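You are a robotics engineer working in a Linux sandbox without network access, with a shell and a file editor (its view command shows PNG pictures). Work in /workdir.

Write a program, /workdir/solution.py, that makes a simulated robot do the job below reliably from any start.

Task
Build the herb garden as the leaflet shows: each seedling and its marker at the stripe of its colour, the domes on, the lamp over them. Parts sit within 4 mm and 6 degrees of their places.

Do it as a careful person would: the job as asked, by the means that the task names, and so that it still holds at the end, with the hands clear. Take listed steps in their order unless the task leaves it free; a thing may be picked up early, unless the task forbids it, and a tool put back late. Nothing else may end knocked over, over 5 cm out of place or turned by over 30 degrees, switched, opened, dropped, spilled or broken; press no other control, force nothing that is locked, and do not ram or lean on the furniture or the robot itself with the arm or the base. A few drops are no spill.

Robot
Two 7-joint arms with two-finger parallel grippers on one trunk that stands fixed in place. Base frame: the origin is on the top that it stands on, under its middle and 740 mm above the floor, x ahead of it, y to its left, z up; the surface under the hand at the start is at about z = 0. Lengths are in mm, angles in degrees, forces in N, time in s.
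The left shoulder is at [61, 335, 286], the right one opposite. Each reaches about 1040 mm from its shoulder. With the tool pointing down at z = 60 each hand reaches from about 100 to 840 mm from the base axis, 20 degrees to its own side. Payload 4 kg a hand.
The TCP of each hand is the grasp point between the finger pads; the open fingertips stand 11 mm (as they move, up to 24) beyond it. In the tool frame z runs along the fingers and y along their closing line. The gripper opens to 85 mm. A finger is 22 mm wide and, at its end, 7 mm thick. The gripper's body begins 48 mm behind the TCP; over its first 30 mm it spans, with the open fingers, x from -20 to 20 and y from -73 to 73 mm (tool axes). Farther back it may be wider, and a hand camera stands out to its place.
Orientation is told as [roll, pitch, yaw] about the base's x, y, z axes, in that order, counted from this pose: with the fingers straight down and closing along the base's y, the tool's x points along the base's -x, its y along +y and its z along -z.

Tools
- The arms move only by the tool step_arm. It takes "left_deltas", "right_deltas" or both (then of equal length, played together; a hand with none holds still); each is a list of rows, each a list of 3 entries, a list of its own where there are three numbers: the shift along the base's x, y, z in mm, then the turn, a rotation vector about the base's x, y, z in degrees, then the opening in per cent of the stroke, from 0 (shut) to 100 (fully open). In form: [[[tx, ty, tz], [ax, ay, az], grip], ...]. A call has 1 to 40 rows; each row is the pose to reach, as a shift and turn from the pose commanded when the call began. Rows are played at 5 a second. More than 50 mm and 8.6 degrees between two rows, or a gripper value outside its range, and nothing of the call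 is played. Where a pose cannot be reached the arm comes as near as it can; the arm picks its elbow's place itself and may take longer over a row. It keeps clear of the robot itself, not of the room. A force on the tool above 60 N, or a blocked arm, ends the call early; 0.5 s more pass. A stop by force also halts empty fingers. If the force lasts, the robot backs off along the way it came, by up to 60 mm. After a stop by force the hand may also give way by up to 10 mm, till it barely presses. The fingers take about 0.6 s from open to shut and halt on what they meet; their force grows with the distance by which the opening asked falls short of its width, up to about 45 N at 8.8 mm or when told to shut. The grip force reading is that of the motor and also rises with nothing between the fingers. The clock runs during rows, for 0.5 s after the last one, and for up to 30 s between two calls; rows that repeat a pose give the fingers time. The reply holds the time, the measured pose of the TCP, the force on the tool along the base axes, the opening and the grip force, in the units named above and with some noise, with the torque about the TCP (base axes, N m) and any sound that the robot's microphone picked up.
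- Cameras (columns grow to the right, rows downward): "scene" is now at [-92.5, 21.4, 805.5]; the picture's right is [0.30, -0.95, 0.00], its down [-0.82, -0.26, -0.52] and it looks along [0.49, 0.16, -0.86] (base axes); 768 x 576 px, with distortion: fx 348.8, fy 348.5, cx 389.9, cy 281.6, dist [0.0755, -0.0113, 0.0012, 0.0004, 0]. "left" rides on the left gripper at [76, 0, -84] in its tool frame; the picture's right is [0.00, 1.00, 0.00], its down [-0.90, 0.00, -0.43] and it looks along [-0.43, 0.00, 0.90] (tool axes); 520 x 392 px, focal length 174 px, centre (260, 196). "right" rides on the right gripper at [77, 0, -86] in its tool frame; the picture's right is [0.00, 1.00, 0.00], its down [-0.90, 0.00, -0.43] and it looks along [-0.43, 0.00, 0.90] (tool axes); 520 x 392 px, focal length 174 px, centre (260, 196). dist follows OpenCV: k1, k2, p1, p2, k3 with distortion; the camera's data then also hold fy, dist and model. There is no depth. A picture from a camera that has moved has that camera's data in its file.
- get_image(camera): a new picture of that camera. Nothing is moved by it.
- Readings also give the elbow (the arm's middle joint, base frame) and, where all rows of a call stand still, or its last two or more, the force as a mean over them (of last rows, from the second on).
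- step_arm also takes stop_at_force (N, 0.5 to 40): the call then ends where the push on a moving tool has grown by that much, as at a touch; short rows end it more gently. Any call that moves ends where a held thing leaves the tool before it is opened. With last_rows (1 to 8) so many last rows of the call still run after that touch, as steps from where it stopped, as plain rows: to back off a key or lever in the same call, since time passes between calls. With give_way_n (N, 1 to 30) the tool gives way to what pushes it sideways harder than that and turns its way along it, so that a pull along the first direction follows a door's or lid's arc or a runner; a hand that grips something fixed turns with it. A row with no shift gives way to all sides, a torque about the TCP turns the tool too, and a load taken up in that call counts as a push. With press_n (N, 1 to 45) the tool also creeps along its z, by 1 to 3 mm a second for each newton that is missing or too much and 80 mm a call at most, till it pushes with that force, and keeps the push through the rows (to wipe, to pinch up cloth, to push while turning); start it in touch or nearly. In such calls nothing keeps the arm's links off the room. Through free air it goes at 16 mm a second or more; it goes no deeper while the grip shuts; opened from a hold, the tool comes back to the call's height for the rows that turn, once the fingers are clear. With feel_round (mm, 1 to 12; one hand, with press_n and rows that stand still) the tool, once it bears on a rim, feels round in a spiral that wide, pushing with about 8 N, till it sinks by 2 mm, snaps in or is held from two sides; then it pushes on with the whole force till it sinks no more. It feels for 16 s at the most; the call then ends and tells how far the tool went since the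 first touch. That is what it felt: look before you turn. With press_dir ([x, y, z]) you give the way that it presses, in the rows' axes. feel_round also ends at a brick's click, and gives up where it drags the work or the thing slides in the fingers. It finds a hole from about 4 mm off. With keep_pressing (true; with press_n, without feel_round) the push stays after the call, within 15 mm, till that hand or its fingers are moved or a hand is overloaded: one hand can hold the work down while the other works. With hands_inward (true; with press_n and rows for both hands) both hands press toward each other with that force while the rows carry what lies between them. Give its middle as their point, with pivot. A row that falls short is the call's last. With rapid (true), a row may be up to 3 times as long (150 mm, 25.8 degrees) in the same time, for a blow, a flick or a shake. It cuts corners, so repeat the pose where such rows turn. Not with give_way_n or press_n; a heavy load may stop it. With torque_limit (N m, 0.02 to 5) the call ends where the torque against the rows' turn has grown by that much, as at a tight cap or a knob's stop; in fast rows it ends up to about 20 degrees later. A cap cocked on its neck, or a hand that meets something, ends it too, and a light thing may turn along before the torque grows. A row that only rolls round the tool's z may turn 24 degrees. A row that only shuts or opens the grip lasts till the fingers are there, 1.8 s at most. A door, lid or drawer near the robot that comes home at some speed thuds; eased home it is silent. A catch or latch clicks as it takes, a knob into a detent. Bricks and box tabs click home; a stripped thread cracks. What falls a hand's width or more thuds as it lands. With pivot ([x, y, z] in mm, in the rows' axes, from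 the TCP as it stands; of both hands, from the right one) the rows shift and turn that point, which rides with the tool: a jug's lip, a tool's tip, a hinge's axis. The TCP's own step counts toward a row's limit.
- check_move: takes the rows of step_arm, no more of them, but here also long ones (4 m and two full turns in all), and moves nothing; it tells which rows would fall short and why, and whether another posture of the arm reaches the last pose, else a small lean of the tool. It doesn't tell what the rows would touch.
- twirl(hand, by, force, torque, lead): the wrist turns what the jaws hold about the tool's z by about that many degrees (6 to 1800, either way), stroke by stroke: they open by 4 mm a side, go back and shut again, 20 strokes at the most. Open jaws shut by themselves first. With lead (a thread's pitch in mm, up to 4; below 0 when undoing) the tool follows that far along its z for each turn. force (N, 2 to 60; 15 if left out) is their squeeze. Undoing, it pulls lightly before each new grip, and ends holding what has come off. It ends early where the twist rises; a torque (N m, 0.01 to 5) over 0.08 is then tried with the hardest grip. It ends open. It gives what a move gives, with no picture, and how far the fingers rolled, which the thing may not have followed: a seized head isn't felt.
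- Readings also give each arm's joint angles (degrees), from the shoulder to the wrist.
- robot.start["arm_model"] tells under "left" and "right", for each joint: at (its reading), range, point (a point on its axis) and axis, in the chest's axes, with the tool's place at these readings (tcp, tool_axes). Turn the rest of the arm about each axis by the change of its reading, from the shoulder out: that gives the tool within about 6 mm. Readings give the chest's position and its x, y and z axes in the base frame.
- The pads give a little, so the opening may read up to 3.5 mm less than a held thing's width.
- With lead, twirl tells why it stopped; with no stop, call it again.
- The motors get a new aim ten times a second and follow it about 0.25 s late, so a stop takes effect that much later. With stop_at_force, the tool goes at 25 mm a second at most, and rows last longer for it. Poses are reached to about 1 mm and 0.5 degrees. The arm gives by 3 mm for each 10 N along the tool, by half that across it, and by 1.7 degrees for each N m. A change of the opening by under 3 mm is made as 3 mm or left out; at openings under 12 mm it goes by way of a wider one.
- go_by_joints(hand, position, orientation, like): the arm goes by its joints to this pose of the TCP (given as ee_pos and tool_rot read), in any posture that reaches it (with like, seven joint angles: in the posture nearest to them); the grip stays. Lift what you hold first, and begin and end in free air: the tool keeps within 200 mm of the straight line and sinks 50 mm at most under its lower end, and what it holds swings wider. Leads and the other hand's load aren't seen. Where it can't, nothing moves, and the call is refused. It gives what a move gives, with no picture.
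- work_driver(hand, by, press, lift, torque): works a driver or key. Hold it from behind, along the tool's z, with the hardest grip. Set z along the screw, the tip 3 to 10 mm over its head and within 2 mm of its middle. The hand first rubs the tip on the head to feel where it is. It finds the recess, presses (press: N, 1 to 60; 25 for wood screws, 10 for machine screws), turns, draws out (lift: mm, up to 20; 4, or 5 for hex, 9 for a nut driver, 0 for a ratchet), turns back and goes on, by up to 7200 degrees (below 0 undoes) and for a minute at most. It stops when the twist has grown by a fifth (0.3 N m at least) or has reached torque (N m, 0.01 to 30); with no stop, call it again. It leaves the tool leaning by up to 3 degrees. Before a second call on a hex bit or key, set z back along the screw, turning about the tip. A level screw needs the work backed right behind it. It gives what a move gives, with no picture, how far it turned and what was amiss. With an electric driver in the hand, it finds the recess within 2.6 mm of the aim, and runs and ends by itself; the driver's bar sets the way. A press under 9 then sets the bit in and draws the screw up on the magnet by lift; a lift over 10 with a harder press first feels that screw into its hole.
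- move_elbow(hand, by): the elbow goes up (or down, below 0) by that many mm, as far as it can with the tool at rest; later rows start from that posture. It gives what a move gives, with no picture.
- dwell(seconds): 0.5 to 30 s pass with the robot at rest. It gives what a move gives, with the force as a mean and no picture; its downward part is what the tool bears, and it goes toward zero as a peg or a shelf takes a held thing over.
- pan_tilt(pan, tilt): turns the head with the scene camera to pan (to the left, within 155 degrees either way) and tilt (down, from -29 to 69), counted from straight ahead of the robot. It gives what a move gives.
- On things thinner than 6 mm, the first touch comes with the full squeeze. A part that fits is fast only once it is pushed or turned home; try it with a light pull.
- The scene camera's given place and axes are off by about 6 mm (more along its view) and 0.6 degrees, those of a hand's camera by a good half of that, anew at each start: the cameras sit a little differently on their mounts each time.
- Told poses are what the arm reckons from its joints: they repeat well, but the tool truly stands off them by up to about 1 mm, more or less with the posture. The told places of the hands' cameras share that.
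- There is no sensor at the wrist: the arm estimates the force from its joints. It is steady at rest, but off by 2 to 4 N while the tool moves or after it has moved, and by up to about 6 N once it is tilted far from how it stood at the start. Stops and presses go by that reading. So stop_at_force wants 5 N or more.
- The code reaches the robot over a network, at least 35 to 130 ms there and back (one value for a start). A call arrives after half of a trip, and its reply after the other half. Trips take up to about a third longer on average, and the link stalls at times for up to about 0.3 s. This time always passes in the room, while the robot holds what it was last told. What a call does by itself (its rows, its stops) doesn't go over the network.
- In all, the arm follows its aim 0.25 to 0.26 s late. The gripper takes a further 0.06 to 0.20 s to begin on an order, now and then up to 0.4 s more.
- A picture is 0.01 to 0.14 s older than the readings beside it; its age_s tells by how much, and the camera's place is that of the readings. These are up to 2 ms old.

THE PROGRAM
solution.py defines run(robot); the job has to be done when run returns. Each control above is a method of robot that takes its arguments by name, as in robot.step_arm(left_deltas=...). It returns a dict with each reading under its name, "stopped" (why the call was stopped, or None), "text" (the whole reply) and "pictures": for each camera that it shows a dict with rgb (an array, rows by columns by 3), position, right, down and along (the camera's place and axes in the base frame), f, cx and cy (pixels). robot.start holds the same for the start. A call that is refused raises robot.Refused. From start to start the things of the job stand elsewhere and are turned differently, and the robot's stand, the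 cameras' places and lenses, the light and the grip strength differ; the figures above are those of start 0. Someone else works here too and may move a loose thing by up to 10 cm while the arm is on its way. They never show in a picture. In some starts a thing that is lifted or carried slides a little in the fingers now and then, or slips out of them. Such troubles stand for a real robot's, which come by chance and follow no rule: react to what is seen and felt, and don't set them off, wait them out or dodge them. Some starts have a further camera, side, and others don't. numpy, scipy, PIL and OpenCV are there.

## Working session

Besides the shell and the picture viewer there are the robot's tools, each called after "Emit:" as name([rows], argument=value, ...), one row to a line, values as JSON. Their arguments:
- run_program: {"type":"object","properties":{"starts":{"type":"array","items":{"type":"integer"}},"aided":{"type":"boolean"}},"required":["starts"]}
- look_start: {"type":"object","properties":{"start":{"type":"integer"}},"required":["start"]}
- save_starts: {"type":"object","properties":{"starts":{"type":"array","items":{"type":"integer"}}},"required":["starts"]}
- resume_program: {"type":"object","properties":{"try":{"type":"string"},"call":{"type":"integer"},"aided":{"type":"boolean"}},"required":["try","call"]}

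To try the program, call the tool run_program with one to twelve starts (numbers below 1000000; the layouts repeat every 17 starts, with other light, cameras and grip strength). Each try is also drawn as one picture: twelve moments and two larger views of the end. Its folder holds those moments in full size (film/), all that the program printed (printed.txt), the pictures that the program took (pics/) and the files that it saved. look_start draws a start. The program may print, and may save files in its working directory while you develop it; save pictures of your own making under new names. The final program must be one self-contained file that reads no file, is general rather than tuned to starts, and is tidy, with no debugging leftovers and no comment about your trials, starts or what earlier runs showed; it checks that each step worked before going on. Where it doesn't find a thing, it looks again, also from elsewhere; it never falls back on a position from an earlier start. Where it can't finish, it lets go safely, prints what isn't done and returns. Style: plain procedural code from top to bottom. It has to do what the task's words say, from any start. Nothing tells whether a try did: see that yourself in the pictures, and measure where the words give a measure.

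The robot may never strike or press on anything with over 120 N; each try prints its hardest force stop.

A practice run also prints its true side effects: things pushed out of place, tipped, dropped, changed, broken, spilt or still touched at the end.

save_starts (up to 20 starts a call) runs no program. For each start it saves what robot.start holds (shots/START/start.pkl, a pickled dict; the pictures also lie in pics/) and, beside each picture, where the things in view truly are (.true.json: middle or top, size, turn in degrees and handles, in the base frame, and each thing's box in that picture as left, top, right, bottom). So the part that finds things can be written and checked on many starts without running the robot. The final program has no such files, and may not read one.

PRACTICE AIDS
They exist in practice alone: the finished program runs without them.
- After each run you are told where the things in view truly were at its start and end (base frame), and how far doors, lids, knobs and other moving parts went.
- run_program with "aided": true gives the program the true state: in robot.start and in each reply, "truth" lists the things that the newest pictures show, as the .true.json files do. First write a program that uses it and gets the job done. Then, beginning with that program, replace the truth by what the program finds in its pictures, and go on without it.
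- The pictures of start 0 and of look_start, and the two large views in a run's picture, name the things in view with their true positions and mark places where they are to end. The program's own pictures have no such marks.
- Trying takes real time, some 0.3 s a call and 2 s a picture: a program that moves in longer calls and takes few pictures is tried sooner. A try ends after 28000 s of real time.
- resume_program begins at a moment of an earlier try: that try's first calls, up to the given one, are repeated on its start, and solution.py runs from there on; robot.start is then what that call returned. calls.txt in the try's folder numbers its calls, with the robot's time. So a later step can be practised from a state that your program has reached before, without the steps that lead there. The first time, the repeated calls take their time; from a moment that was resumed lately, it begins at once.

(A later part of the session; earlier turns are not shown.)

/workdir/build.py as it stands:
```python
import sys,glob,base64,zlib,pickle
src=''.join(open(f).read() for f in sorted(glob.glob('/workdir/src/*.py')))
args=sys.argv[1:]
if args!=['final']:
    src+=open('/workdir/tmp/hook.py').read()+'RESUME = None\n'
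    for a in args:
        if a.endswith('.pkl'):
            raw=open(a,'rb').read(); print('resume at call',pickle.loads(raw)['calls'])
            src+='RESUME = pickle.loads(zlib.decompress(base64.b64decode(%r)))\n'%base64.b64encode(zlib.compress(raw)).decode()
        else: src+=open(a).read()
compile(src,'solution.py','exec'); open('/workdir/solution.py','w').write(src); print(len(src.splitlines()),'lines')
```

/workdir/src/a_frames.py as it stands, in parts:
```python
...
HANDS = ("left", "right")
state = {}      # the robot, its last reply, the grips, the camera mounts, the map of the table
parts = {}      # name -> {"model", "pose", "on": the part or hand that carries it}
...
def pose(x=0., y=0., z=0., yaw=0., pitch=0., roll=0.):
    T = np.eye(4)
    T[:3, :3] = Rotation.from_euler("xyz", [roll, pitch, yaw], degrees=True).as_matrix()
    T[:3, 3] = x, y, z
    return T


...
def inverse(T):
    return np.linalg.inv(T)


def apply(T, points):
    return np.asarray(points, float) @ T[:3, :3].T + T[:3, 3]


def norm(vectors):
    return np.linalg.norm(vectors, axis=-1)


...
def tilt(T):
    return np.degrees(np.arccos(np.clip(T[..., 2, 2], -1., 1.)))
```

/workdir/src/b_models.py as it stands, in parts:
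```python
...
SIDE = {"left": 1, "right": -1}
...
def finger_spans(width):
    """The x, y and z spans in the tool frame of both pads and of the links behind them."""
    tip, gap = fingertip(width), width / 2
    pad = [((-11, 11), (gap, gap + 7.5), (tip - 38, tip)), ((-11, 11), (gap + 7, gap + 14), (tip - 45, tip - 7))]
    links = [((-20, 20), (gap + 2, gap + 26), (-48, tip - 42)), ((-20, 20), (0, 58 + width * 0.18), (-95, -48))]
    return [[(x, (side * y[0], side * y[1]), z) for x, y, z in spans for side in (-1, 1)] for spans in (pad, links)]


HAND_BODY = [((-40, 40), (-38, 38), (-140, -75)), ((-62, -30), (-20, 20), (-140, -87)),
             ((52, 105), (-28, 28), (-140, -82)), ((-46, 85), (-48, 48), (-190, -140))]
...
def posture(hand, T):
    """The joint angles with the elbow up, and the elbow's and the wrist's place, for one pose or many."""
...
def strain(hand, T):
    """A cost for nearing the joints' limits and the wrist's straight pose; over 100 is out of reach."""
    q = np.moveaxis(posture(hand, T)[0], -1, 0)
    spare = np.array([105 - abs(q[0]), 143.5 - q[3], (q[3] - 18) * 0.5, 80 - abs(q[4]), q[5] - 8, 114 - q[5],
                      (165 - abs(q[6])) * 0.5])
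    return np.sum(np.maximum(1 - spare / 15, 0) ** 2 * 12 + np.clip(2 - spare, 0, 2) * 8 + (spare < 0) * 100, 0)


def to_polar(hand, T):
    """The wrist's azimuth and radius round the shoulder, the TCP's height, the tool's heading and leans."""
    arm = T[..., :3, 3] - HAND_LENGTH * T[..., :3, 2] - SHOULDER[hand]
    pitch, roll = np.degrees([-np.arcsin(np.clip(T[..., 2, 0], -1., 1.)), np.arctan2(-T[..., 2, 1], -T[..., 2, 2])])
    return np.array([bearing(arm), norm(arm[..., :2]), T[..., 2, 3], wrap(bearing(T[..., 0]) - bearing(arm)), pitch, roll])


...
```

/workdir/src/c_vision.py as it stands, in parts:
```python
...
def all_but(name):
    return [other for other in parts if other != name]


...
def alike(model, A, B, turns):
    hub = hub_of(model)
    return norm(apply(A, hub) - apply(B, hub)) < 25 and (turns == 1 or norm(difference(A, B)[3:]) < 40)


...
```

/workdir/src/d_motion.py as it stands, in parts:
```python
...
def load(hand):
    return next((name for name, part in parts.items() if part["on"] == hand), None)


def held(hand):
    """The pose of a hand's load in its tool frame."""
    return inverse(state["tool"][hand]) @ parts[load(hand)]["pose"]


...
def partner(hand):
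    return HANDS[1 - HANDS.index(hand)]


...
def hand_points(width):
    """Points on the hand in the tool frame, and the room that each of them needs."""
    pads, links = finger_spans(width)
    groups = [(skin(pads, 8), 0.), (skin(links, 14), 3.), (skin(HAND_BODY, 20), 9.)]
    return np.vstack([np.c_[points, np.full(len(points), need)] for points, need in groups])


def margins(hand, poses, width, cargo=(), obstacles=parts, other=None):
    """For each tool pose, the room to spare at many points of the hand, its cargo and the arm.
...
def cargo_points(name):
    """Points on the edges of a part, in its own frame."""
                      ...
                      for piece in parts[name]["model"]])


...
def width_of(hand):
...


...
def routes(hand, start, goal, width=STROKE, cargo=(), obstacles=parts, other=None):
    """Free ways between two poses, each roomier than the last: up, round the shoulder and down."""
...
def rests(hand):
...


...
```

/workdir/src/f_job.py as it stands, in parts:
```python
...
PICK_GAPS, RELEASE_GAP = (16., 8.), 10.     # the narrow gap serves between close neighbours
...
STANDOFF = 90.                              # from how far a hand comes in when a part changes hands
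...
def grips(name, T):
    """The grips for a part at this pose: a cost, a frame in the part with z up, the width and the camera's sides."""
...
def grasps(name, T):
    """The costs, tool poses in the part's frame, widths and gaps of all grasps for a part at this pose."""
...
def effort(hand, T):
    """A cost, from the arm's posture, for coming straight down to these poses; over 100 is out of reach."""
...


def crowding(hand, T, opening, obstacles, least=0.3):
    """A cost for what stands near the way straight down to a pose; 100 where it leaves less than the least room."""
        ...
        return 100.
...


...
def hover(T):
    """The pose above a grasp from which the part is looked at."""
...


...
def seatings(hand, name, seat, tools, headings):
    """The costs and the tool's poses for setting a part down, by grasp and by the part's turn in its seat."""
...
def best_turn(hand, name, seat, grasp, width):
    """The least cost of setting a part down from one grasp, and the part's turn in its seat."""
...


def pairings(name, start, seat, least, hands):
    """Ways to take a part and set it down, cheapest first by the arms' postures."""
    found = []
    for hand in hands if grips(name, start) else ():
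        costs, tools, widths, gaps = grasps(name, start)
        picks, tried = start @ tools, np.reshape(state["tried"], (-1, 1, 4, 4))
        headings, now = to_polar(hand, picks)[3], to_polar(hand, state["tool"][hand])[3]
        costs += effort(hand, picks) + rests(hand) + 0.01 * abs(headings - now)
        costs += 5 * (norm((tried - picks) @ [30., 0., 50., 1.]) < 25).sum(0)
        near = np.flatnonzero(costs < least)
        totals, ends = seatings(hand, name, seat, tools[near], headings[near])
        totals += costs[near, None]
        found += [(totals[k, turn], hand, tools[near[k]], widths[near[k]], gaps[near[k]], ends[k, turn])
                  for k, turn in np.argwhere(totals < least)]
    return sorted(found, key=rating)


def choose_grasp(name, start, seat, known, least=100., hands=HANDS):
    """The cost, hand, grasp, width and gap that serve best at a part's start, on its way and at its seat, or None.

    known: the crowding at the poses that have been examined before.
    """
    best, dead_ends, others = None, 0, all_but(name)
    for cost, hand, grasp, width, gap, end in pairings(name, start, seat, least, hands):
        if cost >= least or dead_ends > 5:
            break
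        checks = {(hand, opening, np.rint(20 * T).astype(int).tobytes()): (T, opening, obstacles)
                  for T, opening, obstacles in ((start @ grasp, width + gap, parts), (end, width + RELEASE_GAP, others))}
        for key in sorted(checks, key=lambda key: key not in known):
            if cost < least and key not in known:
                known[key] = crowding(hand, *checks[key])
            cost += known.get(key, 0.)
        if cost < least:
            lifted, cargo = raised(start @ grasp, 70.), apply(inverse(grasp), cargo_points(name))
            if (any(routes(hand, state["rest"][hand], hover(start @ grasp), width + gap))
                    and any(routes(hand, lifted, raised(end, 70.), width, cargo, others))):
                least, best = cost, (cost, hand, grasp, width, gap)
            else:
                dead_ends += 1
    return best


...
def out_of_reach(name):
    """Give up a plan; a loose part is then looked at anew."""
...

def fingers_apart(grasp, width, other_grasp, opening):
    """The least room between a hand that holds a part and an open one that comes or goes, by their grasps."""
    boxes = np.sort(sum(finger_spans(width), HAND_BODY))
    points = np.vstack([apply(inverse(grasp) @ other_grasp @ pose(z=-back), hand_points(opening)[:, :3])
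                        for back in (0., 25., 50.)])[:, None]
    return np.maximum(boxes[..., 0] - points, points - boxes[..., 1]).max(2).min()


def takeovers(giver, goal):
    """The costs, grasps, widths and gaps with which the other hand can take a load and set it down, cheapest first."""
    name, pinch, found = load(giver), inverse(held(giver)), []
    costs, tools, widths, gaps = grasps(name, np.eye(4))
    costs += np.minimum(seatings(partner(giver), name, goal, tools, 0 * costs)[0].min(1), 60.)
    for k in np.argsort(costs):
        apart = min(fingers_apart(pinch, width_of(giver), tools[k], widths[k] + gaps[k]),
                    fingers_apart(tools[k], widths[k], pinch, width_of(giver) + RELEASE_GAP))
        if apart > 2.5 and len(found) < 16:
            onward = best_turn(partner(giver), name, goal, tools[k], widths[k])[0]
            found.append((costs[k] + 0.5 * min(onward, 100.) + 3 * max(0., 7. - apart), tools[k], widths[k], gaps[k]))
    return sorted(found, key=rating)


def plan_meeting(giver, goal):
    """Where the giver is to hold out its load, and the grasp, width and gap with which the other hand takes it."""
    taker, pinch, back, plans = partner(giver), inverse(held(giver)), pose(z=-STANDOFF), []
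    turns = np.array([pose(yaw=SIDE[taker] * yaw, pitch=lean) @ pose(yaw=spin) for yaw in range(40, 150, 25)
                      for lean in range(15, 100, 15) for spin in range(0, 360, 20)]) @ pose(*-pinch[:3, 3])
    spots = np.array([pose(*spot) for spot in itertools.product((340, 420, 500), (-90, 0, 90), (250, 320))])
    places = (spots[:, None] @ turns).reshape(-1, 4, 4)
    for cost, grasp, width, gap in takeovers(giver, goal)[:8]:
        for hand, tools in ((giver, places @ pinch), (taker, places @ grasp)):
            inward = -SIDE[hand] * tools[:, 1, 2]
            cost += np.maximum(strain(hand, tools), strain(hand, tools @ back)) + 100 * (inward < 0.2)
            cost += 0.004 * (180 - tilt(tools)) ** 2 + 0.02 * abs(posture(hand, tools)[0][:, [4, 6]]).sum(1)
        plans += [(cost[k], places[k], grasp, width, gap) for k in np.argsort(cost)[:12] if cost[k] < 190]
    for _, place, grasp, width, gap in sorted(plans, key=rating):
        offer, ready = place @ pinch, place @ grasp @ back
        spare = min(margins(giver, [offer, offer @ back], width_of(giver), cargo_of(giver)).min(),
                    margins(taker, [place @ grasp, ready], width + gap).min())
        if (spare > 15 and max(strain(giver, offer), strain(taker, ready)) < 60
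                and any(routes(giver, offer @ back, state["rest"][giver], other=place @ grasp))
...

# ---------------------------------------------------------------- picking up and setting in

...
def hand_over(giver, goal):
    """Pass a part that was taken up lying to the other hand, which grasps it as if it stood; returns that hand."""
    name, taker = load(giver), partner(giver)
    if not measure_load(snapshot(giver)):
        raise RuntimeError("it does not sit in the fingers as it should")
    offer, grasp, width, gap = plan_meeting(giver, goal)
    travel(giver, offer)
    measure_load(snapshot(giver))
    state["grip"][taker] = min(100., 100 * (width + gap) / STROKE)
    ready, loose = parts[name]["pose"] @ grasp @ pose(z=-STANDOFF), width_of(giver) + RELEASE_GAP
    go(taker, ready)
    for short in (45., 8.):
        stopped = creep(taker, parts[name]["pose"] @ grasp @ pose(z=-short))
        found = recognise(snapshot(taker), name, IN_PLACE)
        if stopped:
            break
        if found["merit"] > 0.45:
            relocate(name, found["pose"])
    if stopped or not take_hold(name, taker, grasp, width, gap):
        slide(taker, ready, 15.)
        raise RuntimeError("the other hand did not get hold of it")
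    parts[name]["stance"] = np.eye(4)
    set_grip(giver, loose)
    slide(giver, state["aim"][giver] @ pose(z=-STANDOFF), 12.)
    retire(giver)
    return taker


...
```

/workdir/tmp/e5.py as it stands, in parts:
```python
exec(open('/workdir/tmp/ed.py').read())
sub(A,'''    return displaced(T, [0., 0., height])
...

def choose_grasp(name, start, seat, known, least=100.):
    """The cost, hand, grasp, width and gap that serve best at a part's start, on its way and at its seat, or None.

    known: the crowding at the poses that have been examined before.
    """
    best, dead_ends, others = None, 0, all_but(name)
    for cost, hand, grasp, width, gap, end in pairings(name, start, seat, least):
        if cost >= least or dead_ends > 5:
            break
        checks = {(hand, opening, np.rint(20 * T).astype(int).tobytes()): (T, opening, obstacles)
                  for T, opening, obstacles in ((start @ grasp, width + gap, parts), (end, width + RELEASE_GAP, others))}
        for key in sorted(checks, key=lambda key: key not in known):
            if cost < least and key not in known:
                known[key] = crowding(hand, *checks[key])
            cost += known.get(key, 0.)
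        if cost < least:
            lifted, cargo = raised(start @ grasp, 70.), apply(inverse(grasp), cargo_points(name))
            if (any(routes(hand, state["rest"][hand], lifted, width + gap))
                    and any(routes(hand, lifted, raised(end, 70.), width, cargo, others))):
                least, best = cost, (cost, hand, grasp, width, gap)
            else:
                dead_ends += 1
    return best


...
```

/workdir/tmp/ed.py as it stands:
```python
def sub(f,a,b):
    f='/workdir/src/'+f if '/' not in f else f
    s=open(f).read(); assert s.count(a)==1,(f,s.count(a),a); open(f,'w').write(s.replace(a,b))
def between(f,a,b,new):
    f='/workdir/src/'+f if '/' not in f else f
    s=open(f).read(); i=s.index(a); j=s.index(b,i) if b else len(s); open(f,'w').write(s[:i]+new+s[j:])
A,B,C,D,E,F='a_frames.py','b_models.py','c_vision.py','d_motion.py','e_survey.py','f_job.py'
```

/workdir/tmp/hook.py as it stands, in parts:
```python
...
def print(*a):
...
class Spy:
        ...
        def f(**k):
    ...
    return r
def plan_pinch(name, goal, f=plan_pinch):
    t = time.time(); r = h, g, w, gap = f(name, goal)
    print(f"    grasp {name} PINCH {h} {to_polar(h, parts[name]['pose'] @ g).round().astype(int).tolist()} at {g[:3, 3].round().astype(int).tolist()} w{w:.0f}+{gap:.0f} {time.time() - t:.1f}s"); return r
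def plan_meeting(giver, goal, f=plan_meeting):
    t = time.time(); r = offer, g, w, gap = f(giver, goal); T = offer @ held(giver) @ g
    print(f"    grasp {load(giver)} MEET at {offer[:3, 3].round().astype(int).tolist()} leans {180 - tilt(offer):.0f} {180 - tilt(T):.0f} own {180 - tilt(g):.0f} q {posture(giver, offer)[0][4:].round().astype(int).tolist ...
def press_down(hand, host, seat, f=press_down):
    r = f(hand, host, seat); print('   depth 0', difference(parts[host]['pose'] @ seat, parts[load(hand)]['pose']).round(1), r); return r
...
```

```bash
cd /workdir && cat > tmp/e1.py <<'EOF'
exec(open('/workdir/tmp/ed.py').read())
between(F,'def pairings(','def choose_grasp(','''def alike(poses, others):
    """For each tool pose, how many of the others are nearly the same."""
    return (norm((np.reshape(others, (-1, 1, 4, 4)) - poses) @ [30., 0., 50., 1.]) < 25).sum(0)


def picks(hand, name, start):
    """The grasps of a part at this pose, with the costs of bringing a hand there."""
    costs, tools, widths, gaps = grasps(name, start)
    turn = to_polar(hand, start @ tools)[3] - to_polar(hand, state["tool"][hand])[3]
    costs += effort(hand, start @ tools) + rests(hand) + 0.01 * abs(turn) + 5 * alike(start @ tools, state["tried"])
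    return costs, tools, widths, gaps


def pairings(name, start, seat, least):
    """Ways to take a part and set it down, cheapest first by the arms' postures."""
    found = []
    for hand in HANDS:
        costs, tools, widths, gaps = picks(hand, name, start)
        near = np.flatnonzero(costs < least)
        totals, ends = seatings(hand, name, seat, tools[near], to_polar(hand, start @ tools[near])[3])
        totals += costs[near, None]
        found += [(totals[k, turn], hand, tools[near[k]], widths[near[k]], gaps[near[k]], ends[k, turn])
                  for k, turn in np.argwhere(totals < least)]
    return sorted(found, key=rating)


''')
sub(F,"def choose_grasp(name, start, seat, known, least=100., hands=HANDS):","def choose_grasp(name, start, seat, known, least=100.):")
sub(F,"in pairings(name, start, seat, least, hands):","in pairings(name, start, seat, least):")
between(F,'def plan_pinch(','# ---------------------------------------------------------------- picking up','''def fingers_apart(grasp, width, other_grasp, opening):
    """The least room between a hand that holds a part and an open one that comes or goes, by their grasps."""
    boxes = np.sort(sum(finger_spans(width), HAND_BODY))
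    points = np.vstack([apply(inverse(grasp) @ other_grasp @ pose(z=-back), hand_points(opening)[:, :3])
                        for back in (0., 25., 50.)])[:, None]
    return np.maximum(boxes[..., 0] - points, points - boxes[..., 1]).max(2).min()


def takeovers(name, taker, pinch, span, goal):
    """The costs, grasps, widths and gaps with which a hand can take a part out of a pinch and set it down."""
    costs, tools, widths, gaps = grasps(name, np.eye(4))
    costs += np.minimum(seatings(taker, name, goal, tools, 0 * costs)[0].min(1), 60.)
    for k in np.argsort(costs):
        apart = fingers_apart(pinch, span, tools[k], widths[k] + gaps[k])
        if apart > 2.5 and fingers_apart(tools[k], widths[k], pinch, span + RELEASE_GAP) > 2.5:
            onward = min(best_turn(taker, name, goal, tools[k], widths[k])[0], 100.)
            yield costs[k] + 0.5 * onward + 3 * max(0., 7. - apart), tools[k], widths[k], gaps[k]


def plan_meeting(name, giver, pinch, span, goal):
    """The cost, the pose in which the giver holds a part out, and the other hand's grasp, width and gap; or None."""
    taker, back, plans = partner(giver), pose(z=-STANDOFF), []
    turns = np.array([pose(yaw=SIDE[taker] * yaw, pitch=lean) @ pose(yaw=spin) for yaw in range(40, 150, 25)
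                      for lean in range(15, 130, 15) for spin in range(0, 360, 20)]) @ pose(*-pinch[:3, 3])
    spots = np.array([pose(*spot) for spot in itertools.product((340, 420, 500), (-90, 0, 90), (250, 320))])
    places, cargo = (spots[:, None] @ turns).reshape(-1, 4, 4), apply(inverse(pinch), cargo_points(name))
    for cost, grasp, width, gap in itertools.islice(takeovers(name, taker, pinch, span, goal), 16):
        for hand, tools in ((giver, places @ pinch), (taker, places @ grasp)):
            inward = -SIDE[hand] * tools[:, 1, 2]
            cost += np.maximum(strain(hand, tools), strain(hand, tools @ back)) + 200 * (inward < 0.2)
            cost += 0.003 * (180 - tilt(tools)) ** 2 + 0.02 * abs(posture(hand, tools)[0][:, [4, 6]]).sum(1)
        plans += [(cost[k], places[k], grasp, width, gap) for k in np.argsort(cost)[:8] if cost[k] < 250]
    for cost, place, grasp, width, gap in sorted(plans, key=rating):
        offer, ready = place @ pinch, place @ grasp @ back
        spare = min(margins(giver, [offer, offer @ back], span, cargo, all_but(name)).min(),
                    margins(taker, [place @ grasp, ready], width + gap).min())
        if (spare > 15 and max(strain(giver, offer), strain(taker, ready)) < 60
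                and any(routes(giver, offer @ back, state["rest"][giver], other=place @ grasp))
                and any(routes(taker, state["rest"][taker], ready, other=offer))):
            return cost, offer, grasp, width, gap
    return None


def plan_pinch(name, goal):
    """The hand, grasp, width and gap for a part that has tipped over; the other hand is to take it to its goal."""
    start, plans = parts[name]["pose"], []
    for hand in HANDS if grips(name, start) else ():
        free = [(cost + crowding(hand, start @ grasp, width + gap, parts), grasp, width, gap)
                for cost, grasp, width, gap in zip(*picks(hand, name, start)) if cost < 100]
        examined = []
        for cost, grasp, width, gap in sorted(free, key=rating):
            if cost < 100 and len(examined) < 4 and not alike(grasp, examined):
                examined.append(grasp)
                if any(routes(hand, state["rest"][hand], hover(start @ grasp), width + gap)):
                    meeting = plan_meeting(name, hand, grasp, width, goal)
                    plans.append((2 * cost + (meeting[0] if meeting else 300.), hand, grasp, width, gap))
    return min(plans, key=rating)[1:] if plans else out_of_reach(name)


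''')
sub(F,'''    offer, grasp, width, gap = plan_meeting(giver, goal)
''','''    meeting = plan_meeting(name, giver, inverse(held(giver)), width_of(giver), goal)
    if meeting is None:
        raise RuntimeError("the other hand cannot take it over from this hold")
    _, offer, grasp, width, gap = meeting
''')
between('/workdir/tmp/hook.py','def plan_meeting(','def press_down(','''def plan_meeting(name, giver, pinch, span, goal, f=plan_meeting):
    t = time.time(); r = f(name, giver, pinch, span, goal)
    if r is None or not load(giver): return r
    c, offer, g, w, gap = r; T = offer @ held(giver) @ g
    print(f"    grasp {load(giver)} MEET c{c:.0f} at {offer[:3, 3].round().astype(int).tolist()} leans {180 - tilt(offer):.0f} {180 - tilt(T):.0f} own {180 - tilt(g):.0f} q {posture(giver, offer)[0][4:].round().astype(int).tolist()} {posture(partner(giver), T)[0][4:].round().astype(int).tolist()} w{w:.0f}+{gap:.0f} {time.time() - t:.1f}s"); return r
''')
EOF
python3 tmp/e1.py && python3 build.py && R=$(awk '{print $2}' tmp/layouts.txt) && (timeout 560 python3 tmp/t23.py 1 marker $R > tmp/o1.txt 2>&1 & timeout 560 python3 tmp/t23.py 3 pot,dome $R > tmp/o2.txt 2>&1; wait); cat tmp/o1.txt tmp/o2.txt | cut -c11-230
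```

```text
2163 lines
1 thyme marker [409.0, 400.0] tilt 96 dir 104 gap 25 OK 7s PINCH left at [0, 24, 9] w14+16 6.4s|MEET c21 leans 45 38 own 30 q [-50, 67, -32] [-45, 49, -7] w4+16 0.8s
1 chives marker [203.0, 113.0] tilt 96 dir 105 gap 25 OK 7s PINCH right at [0, 23, 31] w34+16 6.2s|MEET c21 leans 38 45 own 0 q [16, 28, -12] [-41, 84, 46] w4+16 0.8s
2 chives marker [271.0, -41.0] tilt 96 dir 75 gap -4 FAIL 6s chives marker: no hand can take it to its place|chives marker: no hand can take it to its place|chives marker: no hand can take it to its place
3 chives marker [328.0, 270.0] tilt 90 dir 93 gap 25 OK 7s PINCH right at [14, 0, 5] w3+16 5.7s|MEET c22 leans 30 30 own 30 q [-29, 85, -74] [1, 46, -2] w4+16 0.8s
4 chives marker [448.0, -64.0] tilt 96 dir -21 gap 4 OK 9s PINCH right at [0, 23, 3] w14+16 8.1s|MEET c28 leans 59 49 own 30 q [-54, 86, -20] [-65, 37, 13] w4+16 0.8s
5 basil marker [447.0, 185.0] tilt 96 dir -134 gap 25 OK 9s PINCH left at [0, 18, 29] w34+16 8.4s|MEET c27 leans 38 60 own 0 q [3, 26, 10] [-57, 83, 52] w4+16 0.8s
5 chives marker [366.0, -28.0] tilt 96 dir -131 gap -2 FAIL 6s chives marker: no hand can take it to its place|chives marker: no hand can take it to its place|chives marker: no hand can take it to its place
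6 chives marker [242.0, 263.0] tilt 90 dir -153 gap 25 OK 4s PINCH right at [14, 0, 5] w3+16 3.5s|MEET c18 leans 45 30 own 15 q [-43, 81, -56] [-10, 44, 20] w4+16 0.7s
7 chives marker [420.0, -122.0] tilt 96 dir -88 gap 12 FAIL 6s chives marker: no hand can take it to its place|chives marker: no hand can take it to its place|chives marker: no hand can take it to its place
8 chives marker [405.0, 316.0] tilt 96 dir 145 gap 18 OK 8s PINCH left at [-2, 21, 25] w50+16 1.0s|chives marker: the other hand cannot take it over from this hold|PINCH left at [0, 18, 29] w34+16 5.6s|MEET c32 leans 38 
9 thyme marker [472.0, 238.0] tilt 96 dir -17 gap 4 OK 7s PINCH right at [-2, 21, 32] w42+16 5.4s|MEET c32 leans 64 49 own 15 q [-55, 89, -15] [67, 17, 33] w4+16 0.9s
9 chives marker [488.0, 269.0] tilt 90 dir 51 gap 25 OK 5s PINCH left at [14, 0, 5] w3+16 4.2s|MEET c14 leans 45 30 own 15 q [-43, 81, -56] [-10, 44, 20] w4+16 1.1s
0 thyme marker [271.0, 53.0] tilt 96 dir -10 gap 25 OK 10s PINCH right at [0, 18, 29] w34+16 8.8s|MEET c30 leans 52 45 own 0 q [-52, 79, -48] [-49, 26, -13] w4+16 0.9s
0 chives marker [371.0, -103.0] tilt 96 dir 0 gap 3 OK 6s PINCH right at [0, 20, 31] w34+16 5.0s|MEET c27 leans 38 45 own 0 q [3, 26, 8] [-46, 77, 37] w4+16 0.7s
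1 thyme marker [388.0, 430.0] tilt 96 dir 9 gap 25 OK 7s PINCH left at [0, 18, 29] w34+16 6.0s|MEET c30 leans 38 60 own 0 q [3, 26, 10] [-57, 83, 52] w4+16 0.7s
1 chives marker [475.0, 426.0] tilt 96 dir 103 gap 8 OK 6s PINCH left at [0, 22, 9] w14+8 4.8s|MEET c19 leans 38 44 own 15 q [-39, 76, -65] [-49, 57, -6] w4+16 0.9s
3 basil marker [410.0, 300.0] tilt 96 dir 4 gap 19 OK 6s PINCH left at [0, 18, 29] w34+16 5.4s|MEET c33 leans 38 60 own 0 q [3, 26, 10] [-57, 83, 52] w4+16 0.8s
3 chives marker [441.0, 309.0] tilt 96 dir 49 gap 7 OK 6s PINCH left at [0, 24, 9] w14+16 5.3s|MEET c19 leans 38 44 own 15 q [-38, 40, 77] [-45, 77, 20] w4+16 0.9s
7 chives marker [355.0, 241.0] tilt 96 dir 24 gap 6 OK 5s PINCH left at [0, 22, 36] w42+16 4.3s|MEET c23 leans 37 44 own 15 q [-34, 84, 136] [46, 23, 34] w4+16 0.9s
5 thyme marker [412.0, 104.0] tilt 96 dir -60 gap 16 OK 10s PINCH left at [0, 18, 29] w34+16 8.8s|MEET c31 leans 38 60 own 0 q [3, 26, 10] [-57, 83, 52] w4+16 0.8s
5 chives marker [468.0, -27.0] tilt 90 dir 78 gap 25 OK 7s PINCH left at [14, 0, 5] w3+16 6.4s|MEET c12 leans 30 30 own 30 q [-29, 85, -74] [1, 46, -2] w4+16 0.9s
1 pot 2 [273.0, -77.0] tilt 76 dir 51 gap 9 OK 10s PINCH left at [0, 9, 42] w56+16 8.0s|MEET c23 leans 47 30 own 0 q [-63, 52, -56] [-31, 57, -4] w47+16 1.9s
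1 dome 2 [444.0, -23.0] tilt 90 dir 170 gap 25 OK 18s PINCH right at [0, 10, 22] w57+16 16.1s|MEET c16 leans 31 60 own 0 q [6, 36, 6] [-57, 82, 51] w57+16 2.0s
2 pot 1 [254.0, -326.0] tilt 180 dir 83 gap 7 FAIL 12s PINCH left at [0, 0, 30] w56+16 8.3s|MEET c80 leans 60 119 own 15 q [-65, 73, -56] [-69, 112, 131] w47+16 1.8s|pot 1: no free way for the right hand|pot 1: no free w
2 pot 2 [335.0, -184.0] tilt 76 dir -16 gap 25 OK 17s PINCH right at [0, 17, 44] w56+8 14.4s|MEET c13 leans 47 30 own 0 q [-41, 80, -36] [24, 31, 43] w47+16 1.9s
2 pot 3 [431.0, -266.0] tilt 76 dir -13 gap 6 OK 17s PINCH right at [2, 13, 26] w52+16 15.1s|MEET c17 leans 30 45 own 15 q [31, 30, 45] [-38, 87, -42] w47+16 2.0s
2 dome 1 [324.0, -169.0] tilt 90 dir -103 gap 8 FAIL 1s dome 1: no hand can take it to its place|dome 1: no hand can take it to its place|dome 1: no hand can take it to its place
2 dome 2 [438.0, -216.0] tilt 90 dir -71 gap 25 OK 17s PINCH right at [0, 10, 22] w57+16 14.4s|MEET c17 leans 46 45 own 0 q [-46, 80, -58] [-48, 32, -11] w57+16 2.3s
3 pot 2 [212.0, -255.0] tilt 180 dir -16 gap 1 OK 9s PINCH right at [-2, 7, 27] w56+16 7.5s|MEET c38 leans 54 64 own 30 q [-64, 63, 135] [-66, 80, 86] w47+16 1.7s
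3 dome 2 [336.0, -108.0] tilt 90 dir 113 gap 25 OK 13s PINCH right at [0, 10, 22] w57+16 10.8s|MEET c21 leans 31 59 own 15 q [-8, 38, 30] [-54, 90, 35] w57+16 1.7s
4 pot 1 [246.0, -464.0] tilt 76 dir 24 gap 2 FAIL 1s pot 1: no hand can take it to its place|pot 1: no hand can take it to its place|pot 1: no hand can take it to its place
4 pot 2 [248.0, -452.0] tilt 76 dir 56 gap 3 FAIL 1s pot 2: no hand can take it to its place|pot 2: no hand can take it to its place|pot 2: no hand can take it to its place
4 dome 2 [516.0, -455.0] tilt 90 dir -45 gap 19 OK 15s PINCH right at [0, 10, 22] w57+16 12.3s|MEET c22 leans 31 60 own 0 q [6, 36, 6] [-57, 82, 51] w57+16 2.1s
5 pot 2 [214.0, -88.0] tilt 76 dir -112 gap 21 OK 17s PINCH right at [-2, 13, 26] w52+16 14.8s|MEET c15 leans 45 45 own 0 q [-40, 85, 32] [-35, 22, 26] w47+16 2.0s
5 dome 2 [581.0, -407.0] tilt 90 dir 151 gap 25 OK 11s PINCH right at [0, 10, 22] w57+16 8.6s|MEET c16 leans 46 45 own 0 q [-46, 80, -58] [-48, 32, -11] w57+16 2.3s
6 pot 2 [321.0, -274.0] tilt 76 dir 156 gap 9 OK 11s PINCH right at [0, 19, 42] w56+16 8.2s|MEET c18 leans 47 45 own 0 q [-48, 76, -52] [-50, 26, -13] w47+16 2.1s
6 dome 2 [326.0, -232.0] tilt 90 dir -62 gap 12 OK 13s PINCH left at [0, 10, 22] w57+16 10.6s|MEET c17 leans 31 60 own 0 q [6, 36, 6] [-57, 82, 51] w57+16 2.5s
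6 dome 3 [328.0, -288.0] tilt 90 dir -32 gap 25 OK 12s PINCH right at [0, 10, 22] w57+16 9.5s|MEET c17 leans 46 45 own 0 q [-47, 76, -54] [-47, 26, -16] w57+16 1.8s
7 pot 2 [244.0, -285.0] tilt 76 dir 151 gap 15 OK 6s PINCH left at [0, 9, 42] w56+16 4.2s|MEET c19 leans 33 45 own 0 q [-34, 74, -69] [-48, 33, -11] w47+16 1.6s
7 dome 2 [499.0, -510.0] tilt 180 dir -94 gap 25 OK 25s PINCH left at [-3, -11, 11] w57+16 22.4s|MEET c32 leans 53 75 own 0 q [-65, 57, -77] [-70, 85, 22] w57+16 2.1s
8 pot 2 [311.0, 31.0] tilt 76 dir -134 gap 15 OK 20s PINCH right at [0, 11, 26] w52+16 18.2s|MEET c15 leans 46 30 own 15 q [-47, 77, 31] [7, 46, 0] w47+16 1.6s
8 dome 1 [402.0, -58.0] tilt 90 dir -105 gap 25 OK 18s PINCH left at [0, 10, 22] w57+16 15.3s|MEET c19 leans 31 60 own 0 q [6, 36, 6] [-57, 82, 51] w57+16 2.0s
8 dome 2 [406.0, 99.0] tilt 90 dir 179 gap 18 OK 18s PINCH right at [0, 10, 22] w57+16 16.1s|MEET c21 leans 46 44 own 15 q [-56, 29, 88] [-42, 82, 27] w57+16 1.8s
9 pot 2 [324.0, -190.0] tilt 76 dir -73 gap 21 OK 17s PINCH right at [0, 11, 26] w52+16 15.2s|MEET c17 leans 31 60 own 0 q [19, 25, 76] [-49, 85, -10] w47+16 2.0s
9 dome 2 [412.0, -134.0] tilt 90 dir -110 gap 25 OK 19s PINCH right at [0, 10, 22] w57+16 16.8s|MEET c16 leans 46 45 own 0 q [-46, 80, -58] [-48, 32, -11] w57+16 2.2s
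0 pot 1 [427.0, -352.0] tilt 76 dir 154 gap 19 OK 11s PINCH right at [0, 11, 26] w52+16 8.7s|MEET c17 leans 31 45 own 15 q [6, 36, 96] [-46, 77, -53] w47+16 1.9s
0 pot 2 [162.0, -356.0] tilt 76 dir 3 gap 18 FAIL 1s pot 2: no hand can take it to its place|pot 2: no hand can take it to its place|pot 2: no hand can take it to its place
0 dome 2 [419.0, -294.0] tilt 180 dir -46 gap 10 OK 28s PINCH left at [0, -2, 10] w57+16 25.3s|MEET c60 leans 47 107 own 15 q [-62, 33, -56] [-67, 106, 155] w57+16 2.0s
1 pot 2 [161.0, 94.0] tilt 76 dir 63 gap 25 OK 19s PINCH right at [0, 14, 43] w56+16 16.6s|MEET c25 leans 40 43 own 15 q [20, 24, 5] [-40, 85, 29] w47+16 2.2s
1 dome 2 [376.0, -43.0] tilt 90 dir -124 gap 25 OK 16s PINCH right at [0, 10, 22] w57+16 13.3s|MEET c16 leans 46 45 own 0 q [-46, 80, -58] [-48, 32, -11] w57+16 2.0s
2 pot 1 [101.0, 134.0] tilt 76 dir 169 gap 25 OK 6s PINCH right at [0, 12, 41] w56+16 4.3s|MEET c27 leans 43 49 own 30 q [-42, 29, 99] [-49, 79, 41] w47+16 1.3s
2 pot 2 [73.0, 132.0] tilt 76 dir 44 gap 13 OK 6s PINCH left at [-2, 18, 26] w52+16 4.2s|MEET c19 leans 30 45 own 15 q [31, 30, 45] [-38, 86, -42] w47+16 1.7s
3 pot 1 [327.0, -171.0] tilt 76 dir 33 gap 25 OK 11s PINCH left at [0, 9, 42] w56+16 9.3s|MEET c27 leans 33 44 own 15 q [-33, 82, -88] [-48, 38, -13] w47+16 1.6s
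3 pot 2 [437.0, -67.0] tilt 76 dir 72 gap 14 OK 15s PINCH right at [0, 19, 42] w56+8 13.2s|MEET c17 leans 33 60 own 0 q [-6, 34, 26] [-56, 87, 47] w47+16 2.0s
3 dome 2 [514.0, 76.0] tilt 90 dir 5 gap 16 OK 13s PINCH right at [0, 10, 22] w57+16 10.9s|MEET c16 leans 46 45 own 0 q [-46, 80, -58] [-48, 32, -11] w57+16 2.1s
7 pot 2 [206.0, -105.0] tilt 76 dir -138 gap 25 OK 17s PINCH left at [0, 9, 42] w56+16 15.1s|MEET c20 leans 47 30 own 0 q [-63, 52, -56] [-31, 57, -4] w47+16 1.7s
7 dome 2 [460.0, -113.0] tilt 90 dir -49 gap 25 OK 12s PINCH right at [0, 10, 22] w57+16 9.8s|MEET c16 leans 46 45 own 0 q [-46, 80, -58] [-48, 32, -11] w57+16 1.9s
5 pot 2 [517.0, -366.0] tilt 180 dir 164 gap 6 OK 9s PINCH right at [0, 0, 25] w56+16 6.9s|MEET c71 leans 105 62 own 15 q [-76, 103, 37] [-75, 64, -86] w47+16 1.6s
5 dome 2 [498.0, -306.0] tilt 90 dir -113 gap 18 OK 9s PINCH right at [0, 10, 22] w57+16 6.8s|MEET c19 leans 31 60 own 0 q [6, 36, 6] [-57, 82, 51] w57+16 1.8s
5 dome 3 [420.0, -445.0] tilt 90 dir 36 gap 25 OK 7s PINCH right at [0, 10, 22] w57+16 5.2s|MEET c21 leans 31 60 own 0 q [6, 36, 6] [-57, 82, 51] w57+16 1.8s
6 pot 2 [169.0, -314.0] tilt 180 dir -25 gap 25 OK 5s PINCH right at [0, 7, 27] w56+16 3.3s|MEET c42 leans 54 90 own 0 q [-69, 54, 100] [-69, 93, 42] w47+16 1.7s
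0 pot 2 [590.0, -477.0] tilt 76 dir -166 gap 25 OK 5s PINCH right at [0, 17, 44] w56+16 3.3s|MEET c17 leans 47 30 own 0 q [-41, 80, -36] [24, 31, 43] w47+16 1.8s
```

```bash
cd /workdir && sed -i 's/^DROP_KINDS = .*/DROP_KINDS = dict(float=.35, deck=.1, pot=.15, seedling=.15, marker=1, dome=.15, post=.35, lamp=.3)/' tmp/x_drop.py && python3 build.py tmp/x_drop.py && cat tmp/tr.py
```

```text
2212 lines
import sys,re
run,name=sys.argv[1],sys.argv[2]; verbose=len(sys.argv)>3
L=open(f'runs/{run}/log.txt').read().split('\n')
i=[k for k,l in enumerate(L) if l.startswith(f'== {name} call')][0]
j=[k for k,l in enumerate(L) if k>i and (l.startswith(('== ok','== FAILED','== end')))][0]
on=False; prevw=None; out=[]
for l in L[i:j+1]:
    if l.startswith(name+':'): on=True
    m=re.match(r'  #(\d+) (\w+) (\w) t\S+ n(\d+) (\[.*?\]) (\[.*?\]) F(\[.*?\]) w(\S+) f(\S+) q\[.*?\] ?(.*)',l)
    if m:
        w=float(m[8]); F=eval(m[7]); big=max(map(abs,F))>8
        if on and (m[10] or big or (float(m[9])>1.3)!=prevw or verbose): out.append(f"#{m[1]} {m[3]} {[round(x) for x in eval(m[5])]} F{[round(x) for x in F]} w{w} f{m[9]} {m[10][:50]}")
        prevw=float(m[9])>1.3; continue
    if not on: continue
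    m=re.match(r'  #(\d+) picture',l)
    if m: out.append(f'#{m[1]} pic'); continue
    m=re.match(r'    rec (.*) sp(\S+) m(\S+) s(\S+) n(\d+)',l)
    if m:
        if m[1]==name: out[-1]+=f' {m[3][1:]}/{m[5]}'
        continue
    out.append(l.strip()[:130])
print(' | '.join(out).replace('| grasp','\n grasp').replace('| ==','\n=='))
```

Emit:
run_program(starts=[137,140,142,144], aided=true)

```text
start 137: the program ran to its end; ended at 33 s after 23 calls; force stops 0; side effects: none; picture: runs/025_start137/film.png
truly, at the start (base frame, mm): herb garden tank middle [264.0, -56.0, 31.0], turned -104.0 degrees; water level float middle [487.0, 355.0, 37.0], turned 94.0 degrees; planting deck middle [200.0, 274.0, 11.0], turned -96.0 degrees; wick pot middle [215.0, -367.0, 26.0], turned -67.0 degrees; basil seedling middle [285.0, -283.0, 40.0], turned -118.0 degrees; basil marker middle [353.0, 212.0, 33.0], turned -117.0 degrees; seedling dome middle [456.0, -214.0, 30.0], turned -97.0 degrees; wick pot middle [586.0, -346.0, 26.0], turned 109.0 degrees; thyme seedling middle [328.0, -396.0, 40.0], turned -28.0 degrees; thyme marker middle [401.0, 305.0, 33.0], turned -117.0 degrees; seedling dome middle [438.0, -328.0, 30.0], turned -83.0 degrees; wick pot middle [554.0, -464.0, 26.0], turned 124.0 degrees; chives seedling middle [353.0, -274.0, 40.0], turned -18.0 degrees; chives marker middle [377.0, 259.0, 33.0], turned -117.0 degrees; seedling dome middle [312.0, -522.0, 30.0], turned -121.0 degrees; lamp post middle [423.0, 349.0, 101.0], turned -117.0 degrees
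truly, at the end (base frame, mm): herb garden tank middle [264.0, -56.0, 31.0], turned -104.0 degrees; water level float middle [487.0, 355.0, 37.0], turned 94.0 degrees; planting deck middle [200.0, 274.0, 11.0], turned -96.0 degrees; wick pot middle [215.0, -367.0, 26.0], turned -67.0 degrees; basil seedling middle [285.0, -283.0, 40.0], turned -118.0 degrees; basil marker middle [353.0, 212.0, 33.0], turned -117.0 degrees; seedling dome middle [456.0, -214.0, 30.0], turned -97.0 degrees; wick pot middle [586.0, -346.0, 26.0], turned 109.0 degrees; thyme seedling middle [328.0, -396.0, 40.0], turned -28.0 degrees; thyme marker middle [401.0, 305.0, 33.0], turned -117.0 degrees; seedling dome middle [438.0, -328.0, 30.0], turned -83.0 degrees; wick pot middle [554.0, -464.0, 26.0], turned 124.0 degrees; chives seedling middle [353.0, -274.0, 40.0], turned -18.0 degrees; chives marker middle [377.0, 259.0, 33.0], turned -117.0 degrees; seedling dome middle [312.0, -522.0, 30.0], turned -121.0 degrees; lamp post middle [423.0, 349.0, 101.0], turned -117.0 degrees
^^^^^^^^^^^^^^^^^^^^^^^^^^^^^^^^^^^^
  File "solution.py", line 666, in <genexpr>
    if not any(alike(model, T, other, turns) for _, other in best):
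               ~~~~~^^^^^^^^^^^^^^^^^^^^^^^^
TypeError: alike() takes 2 positional arguments but 4 were given

== end t 33 wall 44

start 140: the program ran to its end; ended at 33 s after 25 calls; force stops 0; side effects: none; picture: runs/025_start140/film.png
truly, at the start (base frame, mm): herb garden tank middle [327.0, -23.0, 31.0], turned -90.0 degrees; water level float middle [159.0, 59.0, 37.0], turned -168.0 degrees; planting deck middle [301.0, 350.0, 11.0], turned 109.0 degrees; wick pot middle [184.0, -118.0, 26.0], turned -97.0 degrees; basil seedling middle [371.0, -363.0, 40.0], turned 142.0 degrees; basil marker middle [511.0, 150.0, 33.0], turned -88.0 degrees; seedling dome middle [490.0, -263.0, 30.0], turned -100.0 degrees; wick pot middle [270.0, -287.0, 26.0], turned -116.0 degrees; thyme seedling middle [287.0, -550.0, 40.0], turned 92.0 degrees; thyme marker middle [507.0, 254.0, 33.0], turned -88.0 degrees; seedling dome middle [651.0, -350.0, 30.0], turned 3.0 degrees; wick pot middle [306.0, -461.0, 26.0], turned 48.0 degrees; chives seedling middle [389.0, -211.0, 40.0], turned 180.0 degrees; chives marker middle [509.0, 202.0, 33.0], turned -88.0 degrees; seedling dome middle [594.0, -457.0, 30.0], turned -10.0 degrees; lamp post middle [505.0, 304.0, 101.0], turned -88.0 degrees
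truly, at the end (base frame, mm): herb garden tank middle [327.0, -23.0, 31.0], turned -90.0 degrees; water level float middle [159.0, 59.0, 37.0], turned -168.0 degrees; planting deck middle [301.0, 350.0, 11.0], turned 109.0 degrees; wick pot middle [184.0, -118.0, 26.0], turned -97.0 degrees; basil seedling middle [371.0, -363.0, 40.0], turned 142.0 degrees; basil marker middle [511.0, 150.0, 33.0], turned -88.0 degrees; seedling dome middle [490.0, -263.0, 30.0], turned -100.0 degrees; wick pot middle [270.0, -287.0, 26.0], turned -116.0 degrees; thyme seedling middle [287.0, -550.0, 40.0], turned 92.0 degrees; thyme marker middle [507.0, 254.0, 33.0], turned -88.0 degrees; seedling dome middle [651.0, -350.0, 30.0], turned 3.0 degrees; wick pot middle [306.0, -461.0, 26.0], turned 48.0 degrees; chives seedling middle [389.0, -211.0, 40.0], turned 180.0 degrees; chives marker middle [509.0, 202.0, 33.0], turned -88.0 degrees; seedling dome middle [594.0, -457.0, 30.0], turned -10.0 degrees; lamp post middle [505.0, 304.0, 101.0], turned -88.0 degrees
^^^^^^^^^^^^^^^^^^^^^^^^^^^^^^^^^^^^
  File "solution.py", line 666, in <genexpr>
    if not any(alike(model, T, other, turns) for _, other in best):
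               ~~~~~^^^^^^^^^^^^^^^^^^^^^^^^
TypeError: alike() takes 2 positional arguments but 4 were given

== end t 33 wall 44

start 142: the program ran to its end; ended at 44 s after 27 calls; force stops 0; side effects: none; picture: runs/025_start142/film.png
truly, at the start (base frame, mm): herb garden tank middle [345.0, -223.0, 31.0], turned -89.0 degrees; water level float middle [403.0, -14.0, 37.0], turned 151.0 degrees; planting deck middle [195.0, 86.0, 11.0], turned -105.0 degrees; wick pot middle [174.0, -367.0, 26.0], turned 75.0 degrees; basil seedling middle [206.0, -533.0, 40.0], turned 116.0 degrees; basil marker middle [503.0, 22.0, 33.0], turned -79.0 degrees; seedling dome middle [504.0, -333.0, 30.0], turned -100.0 degrees; wick pot middle [458.0, -541.0, 26.0], turned 153.0 degrees; thyme seedling middle [432.0, -652.0, 40.0], turned -64.0 degrees; thyme marker middle [482.0, 124.0, 33.0], turned -79.0 degrees; seedling dome middle [362.0, -524.0, 30.0], turned -71.0 degrees; wick pot middle [357.0, -653.0, 26.0], turned 9.0 degrees; chives seedling middle [344.0, -422.0, 40.0], turned -169.0 degrees; chives marker middle [492.0, 73.0, 33.0], turned -79.0 degrees; seedling dome middle [528.0, -682.0, 30.0], turned -153.0 degrees; lamp post middle [472.0, 173.0, 101.0], turned -79.0 degrees
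truly, at the end (base frame, mm): herb garden tank middle [345.0, -223.0, 31.0], turned -89.0 degrees; water level float middle [403.0, -14.0, 37.0], turned 151.0 degrees; planting deck middle [195.0, 86.0, 11.0], turned -105.0 degrees; wick pot middle [174.0, -367.0, 26.0], turned 75.0 degrees; basil seedling middle [206.0, -533.0, 40.0], turned 116.0 degrees; basil marker middle [503.0, 22.0, 33.0], turned -79.0 degrees; seedling dome middle [504.0, -333.0, 30.0], turned -100.0 degrees; wick pot middle [458.0, -541.0, 26.0], turned 153.0 degrees; thyme seedling middle [432.0, -652.0, 40.0], turned -64.0 degrees; thyme marker middle [482.0, 124.0, 33.0], turned -79.0 degrees; seedling dome middle [362.0, -524.0, 30.0], turned -71.0 degrees; wick pot middle [357.0, -653.0, 26.0], turned 9.0 degrees; chives seedling middle [344.0, -422.0, 40.0], turned -169.0 degrees; chives marker middle [492.0, 73.0, 33.0], turned -79.0 degrees; seedling dome middle [528.0, -682.0, 30.0], turned -153.0 degrees; lamp post middle [472.0, 173.0, 101.0], turned -79.0 degrees
^^^^^^^^^^^^^^^^^^^^^^^^^^^^^^^^^^^^
  File "solution.py", line 666, in <genexpr>
    if not any(alike(model, T, other, turns) for _, other in best):
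               ~~~~~^^^^^^^^^^^^^^^^^^^^^^^^
TypeError: alike() takes 2 positional arguments but 4 were given

== end t 44 wall 56

start 144: the program ran to its end; ended at 36 s after 24 calls; force stops 0; side effects: none; picture: runs/025_start144/film.png
truly, at the start (base frame, mm): herb garden tank middle [332.0, 80.0, 31.0], turned -90.0 degrees; water level float middle [334.0, 277.0, 37.0], turned 105.0 degrees; planting deck middle [251.0, 466.0, 11.0], turned -111.0 degrees; wick pot middle [208.0, -352.0, 26.0], turned -67.0 degrees; basil seedling middle [396.0, -285.0, 40.0], turned 37.0 degrees; basil marker middle [408.0, 292.0, 33.0], turned -87.0 degrees; seedling dome middle [397.0, -182.0, 30.0], turned 31.0 degrees; wick pot middle [187.0, -69.0, 26.0], turned 114.0 degrees; thyme seedling middle [440.0, -401.0, 40.0], turned -168.0 degrees; thyme marker middle [402.0, 396.0, 33.0], turned -87.0 degrees; seedling dome middle [499.0, -129.0, 30.0], turned 147.0 degrees; wick pot middle [311.0, -301.0, 26.0], turned -76.0 degrees; chives seedling middle [281.0, -102.0, 40.0], turned -118.0 degrees; chives marker middle [405.0, 344.0, 33.0], turned -87.0 degrees; seedling dome middle [552.0, -261.0, 30.0], turned -95.0 degrees; lamp post middle [399.0, 446.0, 101.0], turned -87.0 degrees
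truly, at the end (base frame, mm): herb garden tank middle [332.0, 80.0, 31.0], turned -90.0 degrees; water level float middle [334.0, 277.0, 37.0], turned 105.0 degrees; planting deck middle [251.0, 466.0, 11.0], turned -111.0 degrees; wick pot middle [208.0, -352.0, 26.0], turned -67.0 degrees; basil seedling middle [396.0, -285.0, 40.0], turned 37.0 degrees; basil marker middle [408.0, 292.0, 33.0], turned -87.0 degrees; seedling dome middle [397.0, -182.0, 30.0], turned 31.0 degrees; wick pot middle [187.0, -69.0, 26.0], turned 114.0 degrees; thyme seedling middle [440.0, -401.0, 40.0], turned -168.0 degrees; thyme marker middle [402.0, 396.0, 33.0], turned -87.0 degrees; seedling dome middle [499.0, -129.0, 30.0], turned 147.0 degrees; wick pot middle [311.0, -301.0, 26.0], turned -76.0 degrees; chives seedling middle [281.0, -102.0, 40.0], turned -118.0 degrees; chives marker middle [405.0, 344.0, 33.0], turned -87.0 degrees; seedling dome middle [552.0, -261.0, 30.0], turned -95.0 degrees; lamp post middle [399.0, 446.0, 101.0], turned -87.0 degrees
^^^^^^^^^^^^^^^^^^^^^^^^^^^^^^^^^^^^
  File "solution.py", line 666, in <genexpr>
    if not any(alike(model, T, other, turns) for _, other in best):
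               ~~~~~^^^^^^^^^^^^^^^^^^^^^^^^
TypeError: alike() takes 2 positional arguments but 4 were given

== end t 36 wall 45
```

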